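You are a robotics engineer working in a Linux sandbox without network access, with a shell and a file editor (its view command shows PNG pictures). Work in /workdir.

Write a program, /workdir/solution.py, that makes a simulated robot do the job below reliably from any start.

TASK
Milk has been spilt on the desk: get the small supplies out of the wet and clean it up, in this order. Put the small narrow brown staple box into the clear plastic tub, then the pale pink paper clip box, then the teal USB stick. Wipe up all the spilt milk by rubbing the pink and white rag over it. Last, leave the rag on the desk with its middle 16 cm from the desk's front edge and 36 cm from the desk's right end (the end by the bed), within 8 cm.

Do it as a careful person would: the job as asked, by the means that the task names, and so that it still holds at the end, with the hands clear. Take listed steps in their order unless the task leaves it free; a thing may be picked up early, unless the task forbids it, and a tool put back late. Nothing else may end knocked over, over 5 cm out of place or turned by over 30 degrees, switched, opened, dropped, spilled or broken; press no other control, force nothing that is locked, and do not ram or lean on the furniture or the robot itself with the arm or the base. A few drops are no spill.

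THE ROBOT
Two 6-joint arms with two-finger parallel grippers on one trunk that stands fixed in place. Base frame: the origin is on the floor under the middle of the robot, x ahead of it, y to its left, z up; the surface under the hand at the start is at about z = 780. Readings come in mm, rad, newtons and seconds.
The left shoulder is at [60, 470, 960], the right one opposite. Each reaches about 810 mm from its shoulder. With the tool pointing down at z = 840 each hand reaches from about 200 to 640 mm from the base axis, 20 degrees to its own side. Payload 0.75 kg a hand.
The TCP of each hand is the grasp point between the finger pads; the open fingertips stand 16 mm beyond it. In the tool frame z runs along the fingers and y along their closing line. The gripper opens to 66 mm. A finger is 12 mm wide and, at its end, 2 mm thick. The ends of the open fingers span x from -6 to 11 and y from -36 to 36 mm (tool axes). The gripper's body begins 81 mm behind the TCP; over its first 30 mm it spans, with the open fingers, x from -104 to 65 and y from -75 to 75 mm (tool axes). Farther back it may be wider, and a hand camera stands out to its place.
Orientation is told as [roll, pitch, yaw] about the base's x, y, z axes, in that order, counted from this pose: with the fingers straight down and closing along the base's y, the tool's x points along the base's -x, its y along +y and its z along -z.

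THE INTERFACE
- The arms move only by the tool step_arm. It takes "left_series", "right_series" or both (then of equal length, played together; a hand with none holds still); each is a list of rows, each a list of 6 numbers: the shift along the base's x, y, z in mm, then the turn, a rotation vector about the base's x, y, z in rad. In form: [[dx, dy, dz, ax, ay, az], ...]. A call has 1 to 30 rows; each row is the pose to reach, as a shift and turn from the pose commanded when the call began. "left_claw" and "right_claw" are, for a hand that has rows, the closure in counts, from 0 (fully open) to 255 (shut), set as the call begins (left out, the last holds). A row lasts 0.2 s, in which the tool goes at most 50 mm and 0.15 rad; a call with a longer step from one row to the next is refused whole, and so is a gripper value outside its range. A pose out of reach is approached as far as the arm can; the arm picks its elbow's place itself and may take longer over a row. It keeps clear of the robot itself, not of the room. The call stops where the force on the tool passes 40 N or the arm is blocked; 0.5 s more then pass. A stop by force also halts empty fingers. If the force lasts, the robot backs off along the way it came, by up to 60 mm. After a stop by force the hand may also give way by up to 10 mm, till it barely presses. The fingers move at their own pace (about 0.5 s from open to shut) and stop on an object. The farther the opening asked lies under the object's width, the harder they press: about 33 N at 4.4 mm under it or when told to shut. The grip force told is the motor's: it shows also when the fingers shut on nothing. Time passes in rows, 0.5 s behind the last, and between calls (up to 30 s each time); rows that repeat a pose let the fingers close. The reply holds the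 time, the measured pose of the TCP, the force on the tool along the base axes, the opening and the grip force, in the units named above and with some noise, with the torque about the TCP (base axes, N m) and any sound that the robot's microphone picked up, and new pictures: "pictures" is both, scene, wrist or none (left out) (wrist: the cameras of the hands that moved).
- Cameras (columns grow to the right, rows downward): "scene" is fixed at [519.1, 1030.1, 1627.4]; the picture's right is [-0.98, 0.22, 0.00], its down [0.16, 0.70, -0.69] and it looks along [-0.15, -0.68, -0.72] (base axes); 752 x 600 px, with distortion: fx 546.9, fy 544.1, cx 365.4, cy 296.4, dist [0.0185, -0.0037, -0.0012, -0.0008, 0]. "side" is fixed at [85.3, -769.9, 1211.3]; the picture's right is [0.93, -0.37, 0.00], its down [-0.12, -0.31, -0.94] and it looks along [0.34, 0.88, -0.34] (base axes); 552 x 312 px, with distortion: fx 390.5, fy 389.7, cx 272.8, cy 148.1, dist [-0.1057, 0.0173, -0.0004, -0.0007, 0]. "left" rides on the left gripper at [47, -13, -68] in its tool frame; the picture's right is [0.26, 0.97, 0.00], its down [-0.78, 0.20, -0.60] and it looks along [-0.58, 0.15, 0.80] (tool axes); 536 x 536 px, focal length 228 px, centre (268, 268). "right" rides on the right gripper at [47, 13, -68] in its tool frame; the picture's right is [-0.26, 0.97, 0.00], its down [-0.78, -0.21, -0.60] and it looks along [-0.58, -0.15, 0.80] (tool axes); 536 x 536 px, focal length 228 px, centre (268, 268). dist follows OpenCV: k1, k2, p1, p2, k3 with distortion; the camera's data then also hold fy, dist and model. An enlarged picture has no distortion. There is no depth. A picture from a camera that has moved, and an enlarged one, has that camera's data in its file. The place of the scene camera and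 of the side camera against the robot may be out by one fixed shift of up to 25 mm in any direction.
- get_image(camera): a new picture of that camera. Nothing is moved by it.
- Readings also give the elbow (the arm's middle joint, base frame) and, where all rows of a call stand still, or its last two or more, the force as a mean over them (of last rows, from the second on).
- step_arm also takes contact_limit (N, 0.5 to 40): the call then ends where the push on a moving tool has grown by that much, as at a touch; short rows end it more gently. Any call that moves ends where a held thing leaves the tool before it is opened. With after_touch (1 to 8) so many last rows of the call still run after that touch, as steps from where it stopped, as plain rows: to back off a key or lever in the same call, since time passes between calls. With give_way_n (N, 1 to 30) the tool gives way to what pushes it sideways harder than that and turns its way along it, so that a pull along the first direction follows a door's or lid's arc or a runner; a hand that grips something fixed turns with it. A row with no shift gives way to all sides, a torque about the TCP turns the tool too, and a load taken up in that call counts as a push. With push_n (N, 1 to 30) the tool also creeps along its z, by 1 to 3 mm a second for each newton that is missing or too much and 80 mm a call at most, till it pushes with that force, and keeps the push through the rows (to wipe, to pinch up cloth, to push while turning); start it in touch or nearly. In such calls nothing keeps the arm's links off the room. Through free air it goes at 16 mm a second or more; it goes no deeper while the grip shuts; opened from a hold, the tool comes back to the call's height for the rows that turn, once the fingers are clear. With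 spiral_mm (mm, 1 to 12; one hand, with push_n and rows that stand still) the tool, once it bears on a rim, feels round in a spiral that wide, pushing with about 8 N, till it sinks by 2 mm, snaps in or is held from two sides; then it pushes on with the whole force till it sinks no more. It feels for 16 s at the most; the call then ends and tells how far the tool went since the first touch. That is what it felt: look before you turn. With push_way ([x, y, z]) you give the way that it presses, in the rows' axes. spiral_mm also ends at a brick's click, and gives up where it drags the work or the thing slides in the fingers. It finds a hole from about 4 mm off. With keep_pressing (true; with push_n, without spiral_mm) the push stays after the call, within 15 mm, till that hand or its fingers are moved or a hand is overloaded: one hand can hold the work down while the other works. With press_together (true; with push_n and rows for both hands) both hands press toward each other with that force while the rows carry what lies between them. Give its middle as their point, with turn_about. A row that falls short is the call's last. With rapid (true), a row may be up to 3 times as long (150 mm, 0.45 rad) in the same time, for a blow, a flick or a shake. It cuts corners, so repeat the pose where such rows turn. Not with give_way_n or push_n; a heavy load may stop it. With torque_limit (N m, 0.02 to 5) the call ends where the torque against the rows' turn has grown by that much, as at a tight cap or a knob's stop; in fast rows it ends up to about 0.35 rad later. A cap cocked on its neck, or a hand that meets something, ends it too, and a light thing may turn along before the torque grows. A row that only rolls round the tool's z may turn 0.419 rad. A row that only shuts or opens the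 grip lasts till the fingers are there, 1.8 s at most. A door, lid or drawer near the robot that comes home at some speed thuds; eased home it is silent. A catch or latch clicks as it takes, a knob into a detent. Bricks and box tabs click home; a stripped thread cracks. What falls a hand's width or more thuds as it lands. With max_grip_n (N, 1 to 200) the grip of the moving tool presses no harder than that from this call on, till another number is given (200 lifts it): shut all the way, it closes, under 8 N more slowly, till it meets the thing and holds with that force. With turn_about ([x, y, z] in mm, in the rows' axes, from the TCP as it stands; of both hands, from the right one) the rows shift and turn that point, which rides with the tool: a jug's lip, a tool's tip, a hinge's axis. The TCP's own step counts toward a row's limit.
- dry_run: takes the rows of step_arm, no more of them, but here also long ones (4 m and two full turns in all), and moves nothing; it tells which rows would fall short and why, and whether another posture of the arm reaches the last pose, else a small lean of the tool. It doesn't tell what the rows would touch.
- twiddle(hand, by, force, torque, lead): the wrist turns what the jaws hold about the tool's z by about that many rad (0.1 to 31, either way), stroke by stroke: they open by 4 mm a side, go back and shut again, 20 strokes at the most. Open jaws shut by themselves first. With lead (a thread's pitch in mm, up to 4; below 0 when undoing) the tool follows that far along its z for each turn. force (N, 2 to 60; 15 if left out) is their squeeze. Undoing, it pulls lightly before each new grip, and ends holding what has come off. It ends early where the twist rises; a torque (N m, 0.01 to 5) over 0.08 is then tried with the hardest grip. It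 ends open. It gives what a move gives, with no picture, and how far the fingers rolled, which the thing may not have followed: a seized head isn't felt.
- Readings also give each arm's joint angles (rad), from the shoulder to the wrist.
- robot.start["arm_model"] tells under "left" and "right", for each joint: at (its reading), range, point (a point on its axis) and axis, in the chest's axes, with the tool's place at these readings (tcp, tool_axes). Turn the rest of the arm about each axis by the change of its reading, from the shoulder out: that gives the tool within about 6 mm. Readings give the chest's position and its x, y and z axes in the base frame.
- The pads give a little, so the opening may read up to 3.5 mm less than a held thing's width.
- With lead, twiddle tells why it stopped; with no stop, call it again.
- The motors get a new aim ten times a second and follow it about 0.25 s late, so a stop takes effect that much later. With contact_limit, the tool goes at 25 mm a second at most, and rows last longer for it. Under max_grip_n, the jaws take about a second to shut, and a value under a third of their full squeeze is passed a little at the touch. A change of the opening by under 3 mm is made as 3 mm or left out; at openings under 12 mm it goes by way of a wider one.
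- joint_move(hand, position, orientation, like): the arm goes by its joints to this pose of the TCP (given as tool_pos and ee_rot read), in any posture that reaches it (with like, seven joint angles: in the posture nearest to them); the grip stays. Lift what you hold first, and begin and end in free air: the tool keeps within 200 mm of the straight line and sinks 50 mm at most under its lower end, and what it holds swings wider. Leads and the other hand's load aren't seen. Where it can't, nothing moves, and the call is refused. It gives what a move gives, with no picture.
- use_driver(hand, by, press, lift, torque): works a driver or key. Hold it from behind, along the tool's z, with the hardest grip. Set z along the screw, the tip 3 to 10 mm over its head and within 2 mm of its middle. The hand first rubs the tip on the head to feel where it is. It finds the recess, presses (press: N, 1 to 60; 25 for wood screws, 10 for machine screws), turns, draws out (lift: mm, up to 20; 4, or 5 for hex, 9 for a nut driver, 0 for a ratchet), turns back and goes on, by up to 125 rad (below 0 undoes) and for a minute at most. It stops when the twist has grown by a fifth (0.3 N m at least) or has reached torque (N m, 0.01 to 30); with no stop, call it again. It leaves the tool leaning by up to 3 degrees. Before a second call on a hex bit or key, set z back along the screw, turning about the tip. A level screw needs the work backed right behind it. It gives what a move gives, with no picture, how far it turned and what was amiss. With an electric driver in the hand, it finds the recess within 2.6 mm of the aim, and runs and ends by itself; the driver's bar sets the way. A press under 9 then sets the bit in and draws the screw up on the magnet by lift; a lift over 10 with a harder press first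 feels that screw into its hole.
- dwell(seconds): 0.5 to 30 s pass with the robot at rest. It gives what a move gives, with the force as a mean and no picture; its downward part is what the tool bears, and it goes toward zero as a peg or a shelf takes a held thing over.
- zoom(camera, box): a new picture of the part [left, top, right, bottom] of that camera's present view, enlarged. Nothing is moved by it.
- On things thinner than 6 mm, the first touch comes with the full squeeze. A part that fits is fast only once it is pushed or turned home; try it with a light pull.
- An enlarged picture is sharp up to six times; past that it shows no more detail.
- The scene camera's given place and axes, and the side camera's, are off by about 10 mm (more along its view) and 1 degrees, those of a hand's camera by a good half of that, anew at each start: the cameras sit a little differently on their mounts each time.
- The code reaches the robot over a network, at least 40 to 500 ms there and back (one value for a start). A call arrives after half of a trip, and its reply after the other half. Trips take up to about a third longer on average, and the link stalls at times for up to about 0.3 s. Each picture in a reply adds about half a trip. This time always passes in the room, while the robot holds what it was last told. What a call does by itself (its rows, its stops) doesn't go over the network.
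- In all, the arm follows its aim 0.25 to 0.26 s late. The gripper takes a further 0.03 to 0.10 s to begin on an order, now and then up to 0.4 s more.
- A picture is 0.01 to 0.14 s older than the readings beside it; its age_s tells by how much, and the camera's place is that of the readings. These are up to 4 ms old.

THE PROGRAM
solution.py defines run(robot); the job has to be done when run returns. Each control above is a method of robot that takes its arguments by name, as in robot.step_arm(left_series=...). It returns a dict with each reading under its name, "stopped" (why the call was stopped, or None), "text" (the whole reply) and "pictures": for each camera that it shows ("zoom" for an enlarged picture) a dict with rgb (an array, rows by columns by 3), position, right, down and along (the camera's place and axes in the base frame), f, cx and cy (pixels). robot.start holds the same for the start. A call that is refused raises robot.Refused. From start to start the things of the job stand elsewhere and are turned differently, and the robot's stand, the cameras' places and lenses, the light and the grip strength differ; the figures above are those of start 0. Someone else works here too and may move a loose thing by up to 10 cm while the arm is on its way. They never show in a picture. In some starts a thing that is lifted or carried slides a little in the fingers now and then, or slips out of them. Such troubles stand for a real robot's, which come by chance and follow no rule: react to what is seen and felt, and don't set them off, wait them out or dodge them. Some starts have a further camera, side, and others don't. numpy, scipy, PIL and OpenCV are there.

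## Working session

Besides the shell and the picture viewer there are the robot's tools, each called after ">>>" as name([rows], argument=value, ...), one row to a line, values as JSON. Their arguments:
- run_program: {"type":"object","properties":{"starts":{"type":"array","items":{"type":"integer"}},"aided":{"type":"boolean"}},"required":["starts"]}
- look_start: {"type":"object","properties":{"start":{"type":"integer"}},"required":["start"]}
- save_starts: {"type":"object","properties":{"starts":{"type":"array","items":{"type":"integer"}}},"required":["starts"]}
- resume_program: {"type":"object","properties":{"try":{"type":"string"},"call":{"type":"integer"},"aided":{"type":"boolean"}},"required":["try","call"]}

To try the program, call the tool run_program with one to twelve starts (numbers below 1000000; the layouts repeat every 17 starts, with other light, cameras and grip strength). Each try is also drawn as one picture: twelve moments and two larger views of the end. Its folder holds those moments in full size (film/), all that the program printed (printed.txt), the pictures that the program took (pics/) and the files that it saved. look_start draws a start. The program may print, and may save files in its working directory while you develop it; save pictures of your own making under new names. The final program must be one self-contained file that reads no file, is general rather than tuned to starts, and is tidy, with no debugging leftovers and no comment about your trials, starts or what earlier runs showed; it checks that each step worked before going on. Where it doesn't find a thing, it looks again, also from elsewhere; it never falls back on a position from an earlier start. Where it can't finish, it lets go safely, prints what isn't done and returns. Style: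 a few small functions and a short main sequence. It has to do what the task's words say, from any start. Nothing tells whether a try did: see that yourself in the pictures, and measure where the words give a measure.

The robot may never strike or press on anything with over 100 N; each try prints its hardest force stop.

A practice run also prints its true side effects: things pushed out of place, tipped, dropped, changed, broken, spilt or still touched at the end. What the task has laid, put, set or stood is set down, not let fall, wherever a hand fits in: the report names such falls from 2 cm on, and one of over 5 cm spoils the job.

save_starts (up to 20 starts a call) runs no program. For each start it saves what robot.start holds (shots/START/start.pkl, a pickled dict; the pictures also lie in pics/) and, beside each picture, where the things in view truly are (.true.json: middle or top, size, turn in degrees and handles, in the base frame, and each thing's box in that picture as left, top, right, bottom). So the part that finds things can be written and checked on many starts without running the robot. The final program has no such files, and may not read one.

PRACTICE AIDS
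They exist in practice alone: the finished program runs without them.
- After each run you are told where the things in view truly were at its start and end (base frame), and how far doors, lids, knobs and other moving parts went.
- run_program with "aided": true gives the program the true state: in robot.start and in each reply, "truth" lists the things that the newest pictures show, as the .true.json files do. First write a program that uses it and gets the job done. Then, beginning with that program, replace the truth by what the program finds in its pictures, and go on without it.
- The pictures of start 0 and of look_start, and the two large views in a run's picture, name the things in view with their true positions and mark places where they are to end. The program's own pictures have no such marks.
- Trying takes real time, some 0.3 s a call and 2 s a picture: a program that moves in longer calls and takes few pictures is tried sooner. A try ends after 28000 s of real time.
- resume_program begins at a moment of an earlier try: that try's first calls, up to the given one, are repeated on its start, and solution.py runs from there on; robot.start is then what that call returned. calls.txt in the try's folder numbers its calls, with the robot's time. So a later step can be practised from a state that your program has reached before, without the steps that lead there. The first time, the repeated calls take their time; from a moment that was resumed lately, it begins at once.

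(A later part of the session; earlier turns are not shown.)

View /workdir/view/c2.png

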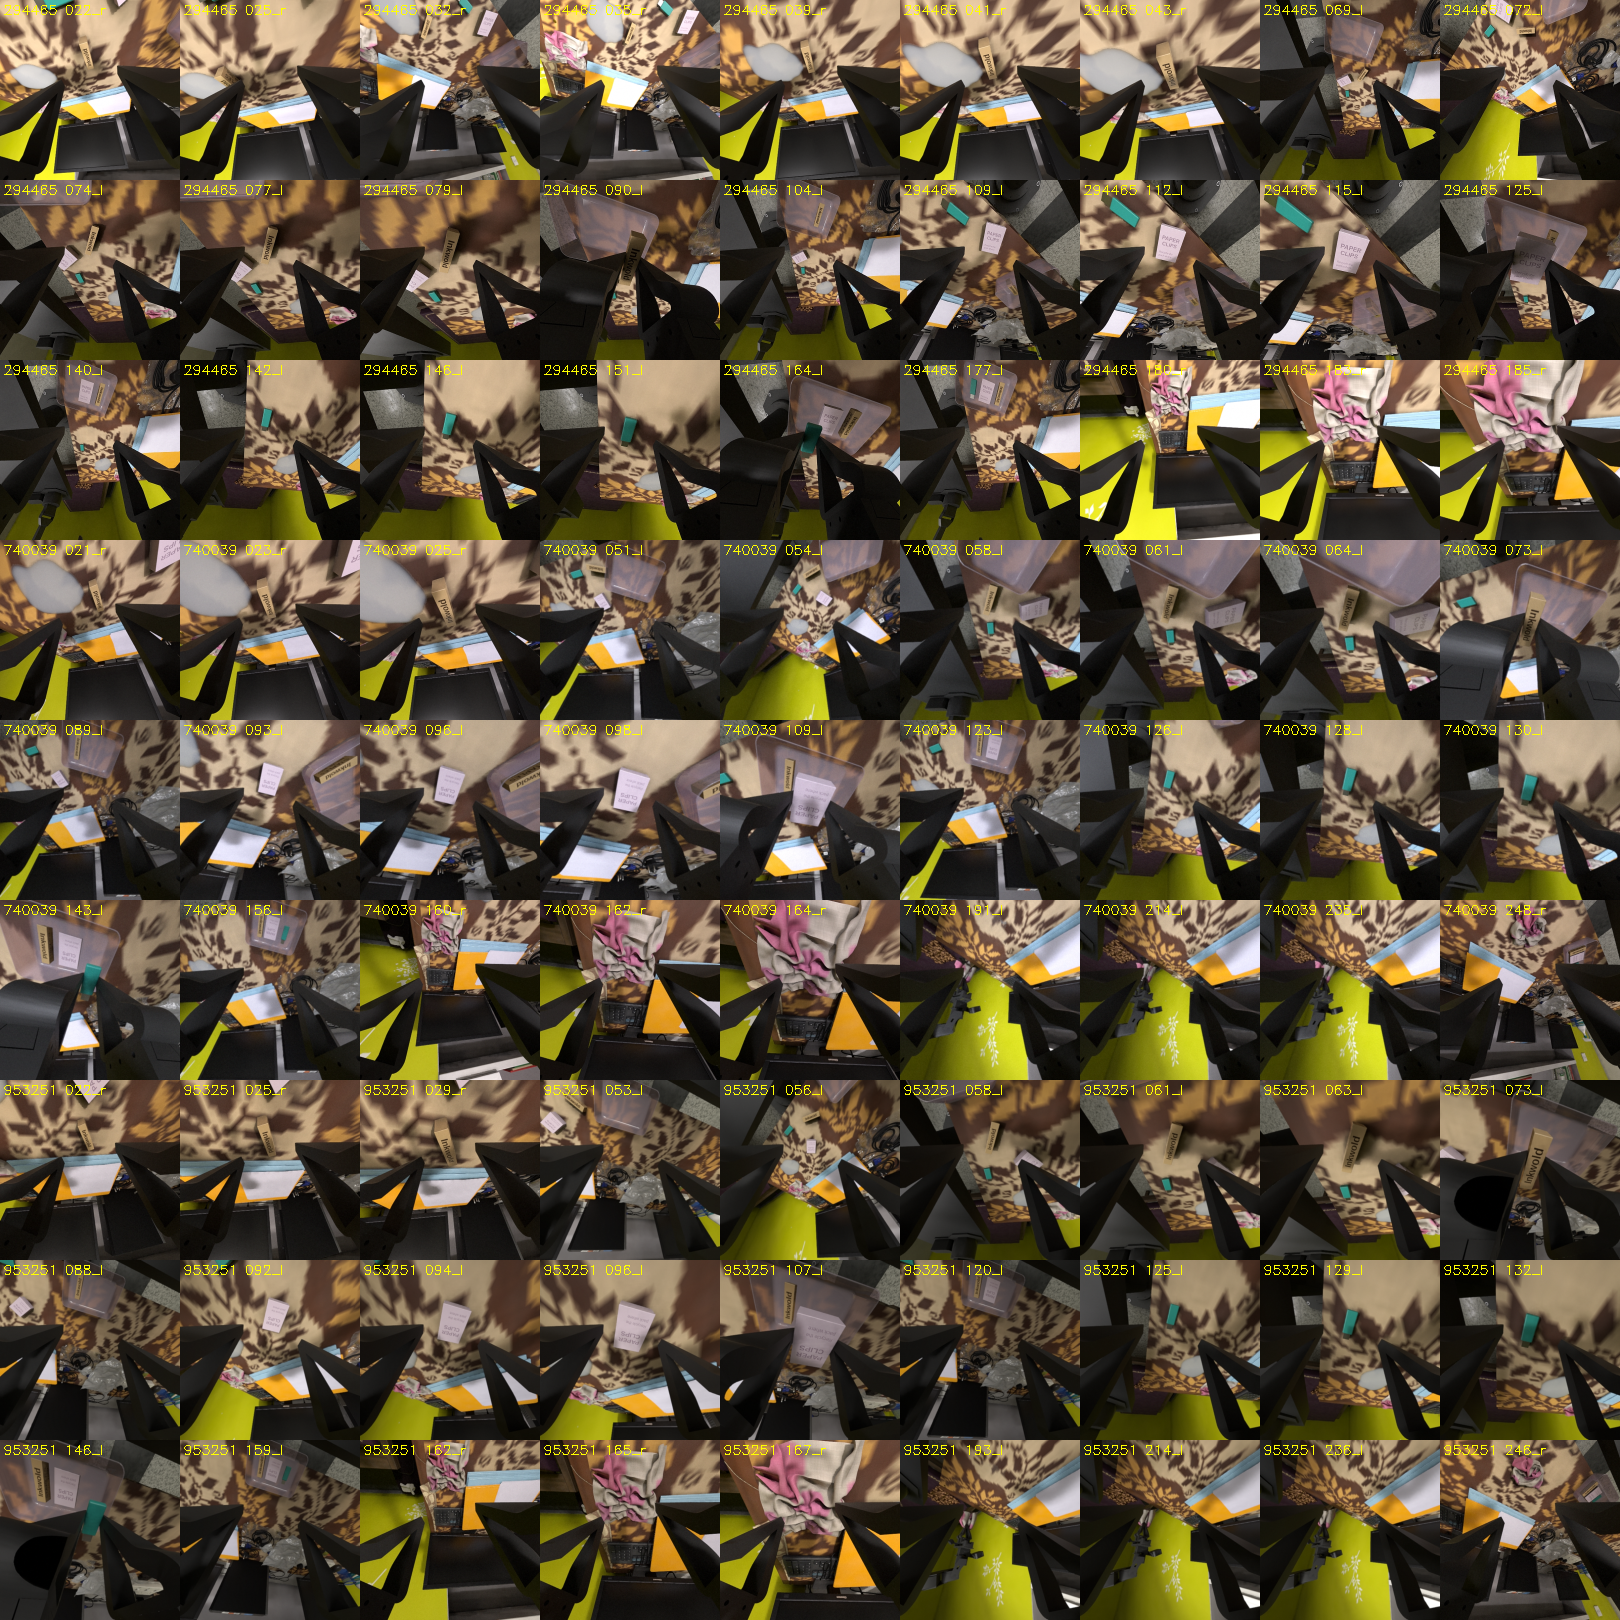

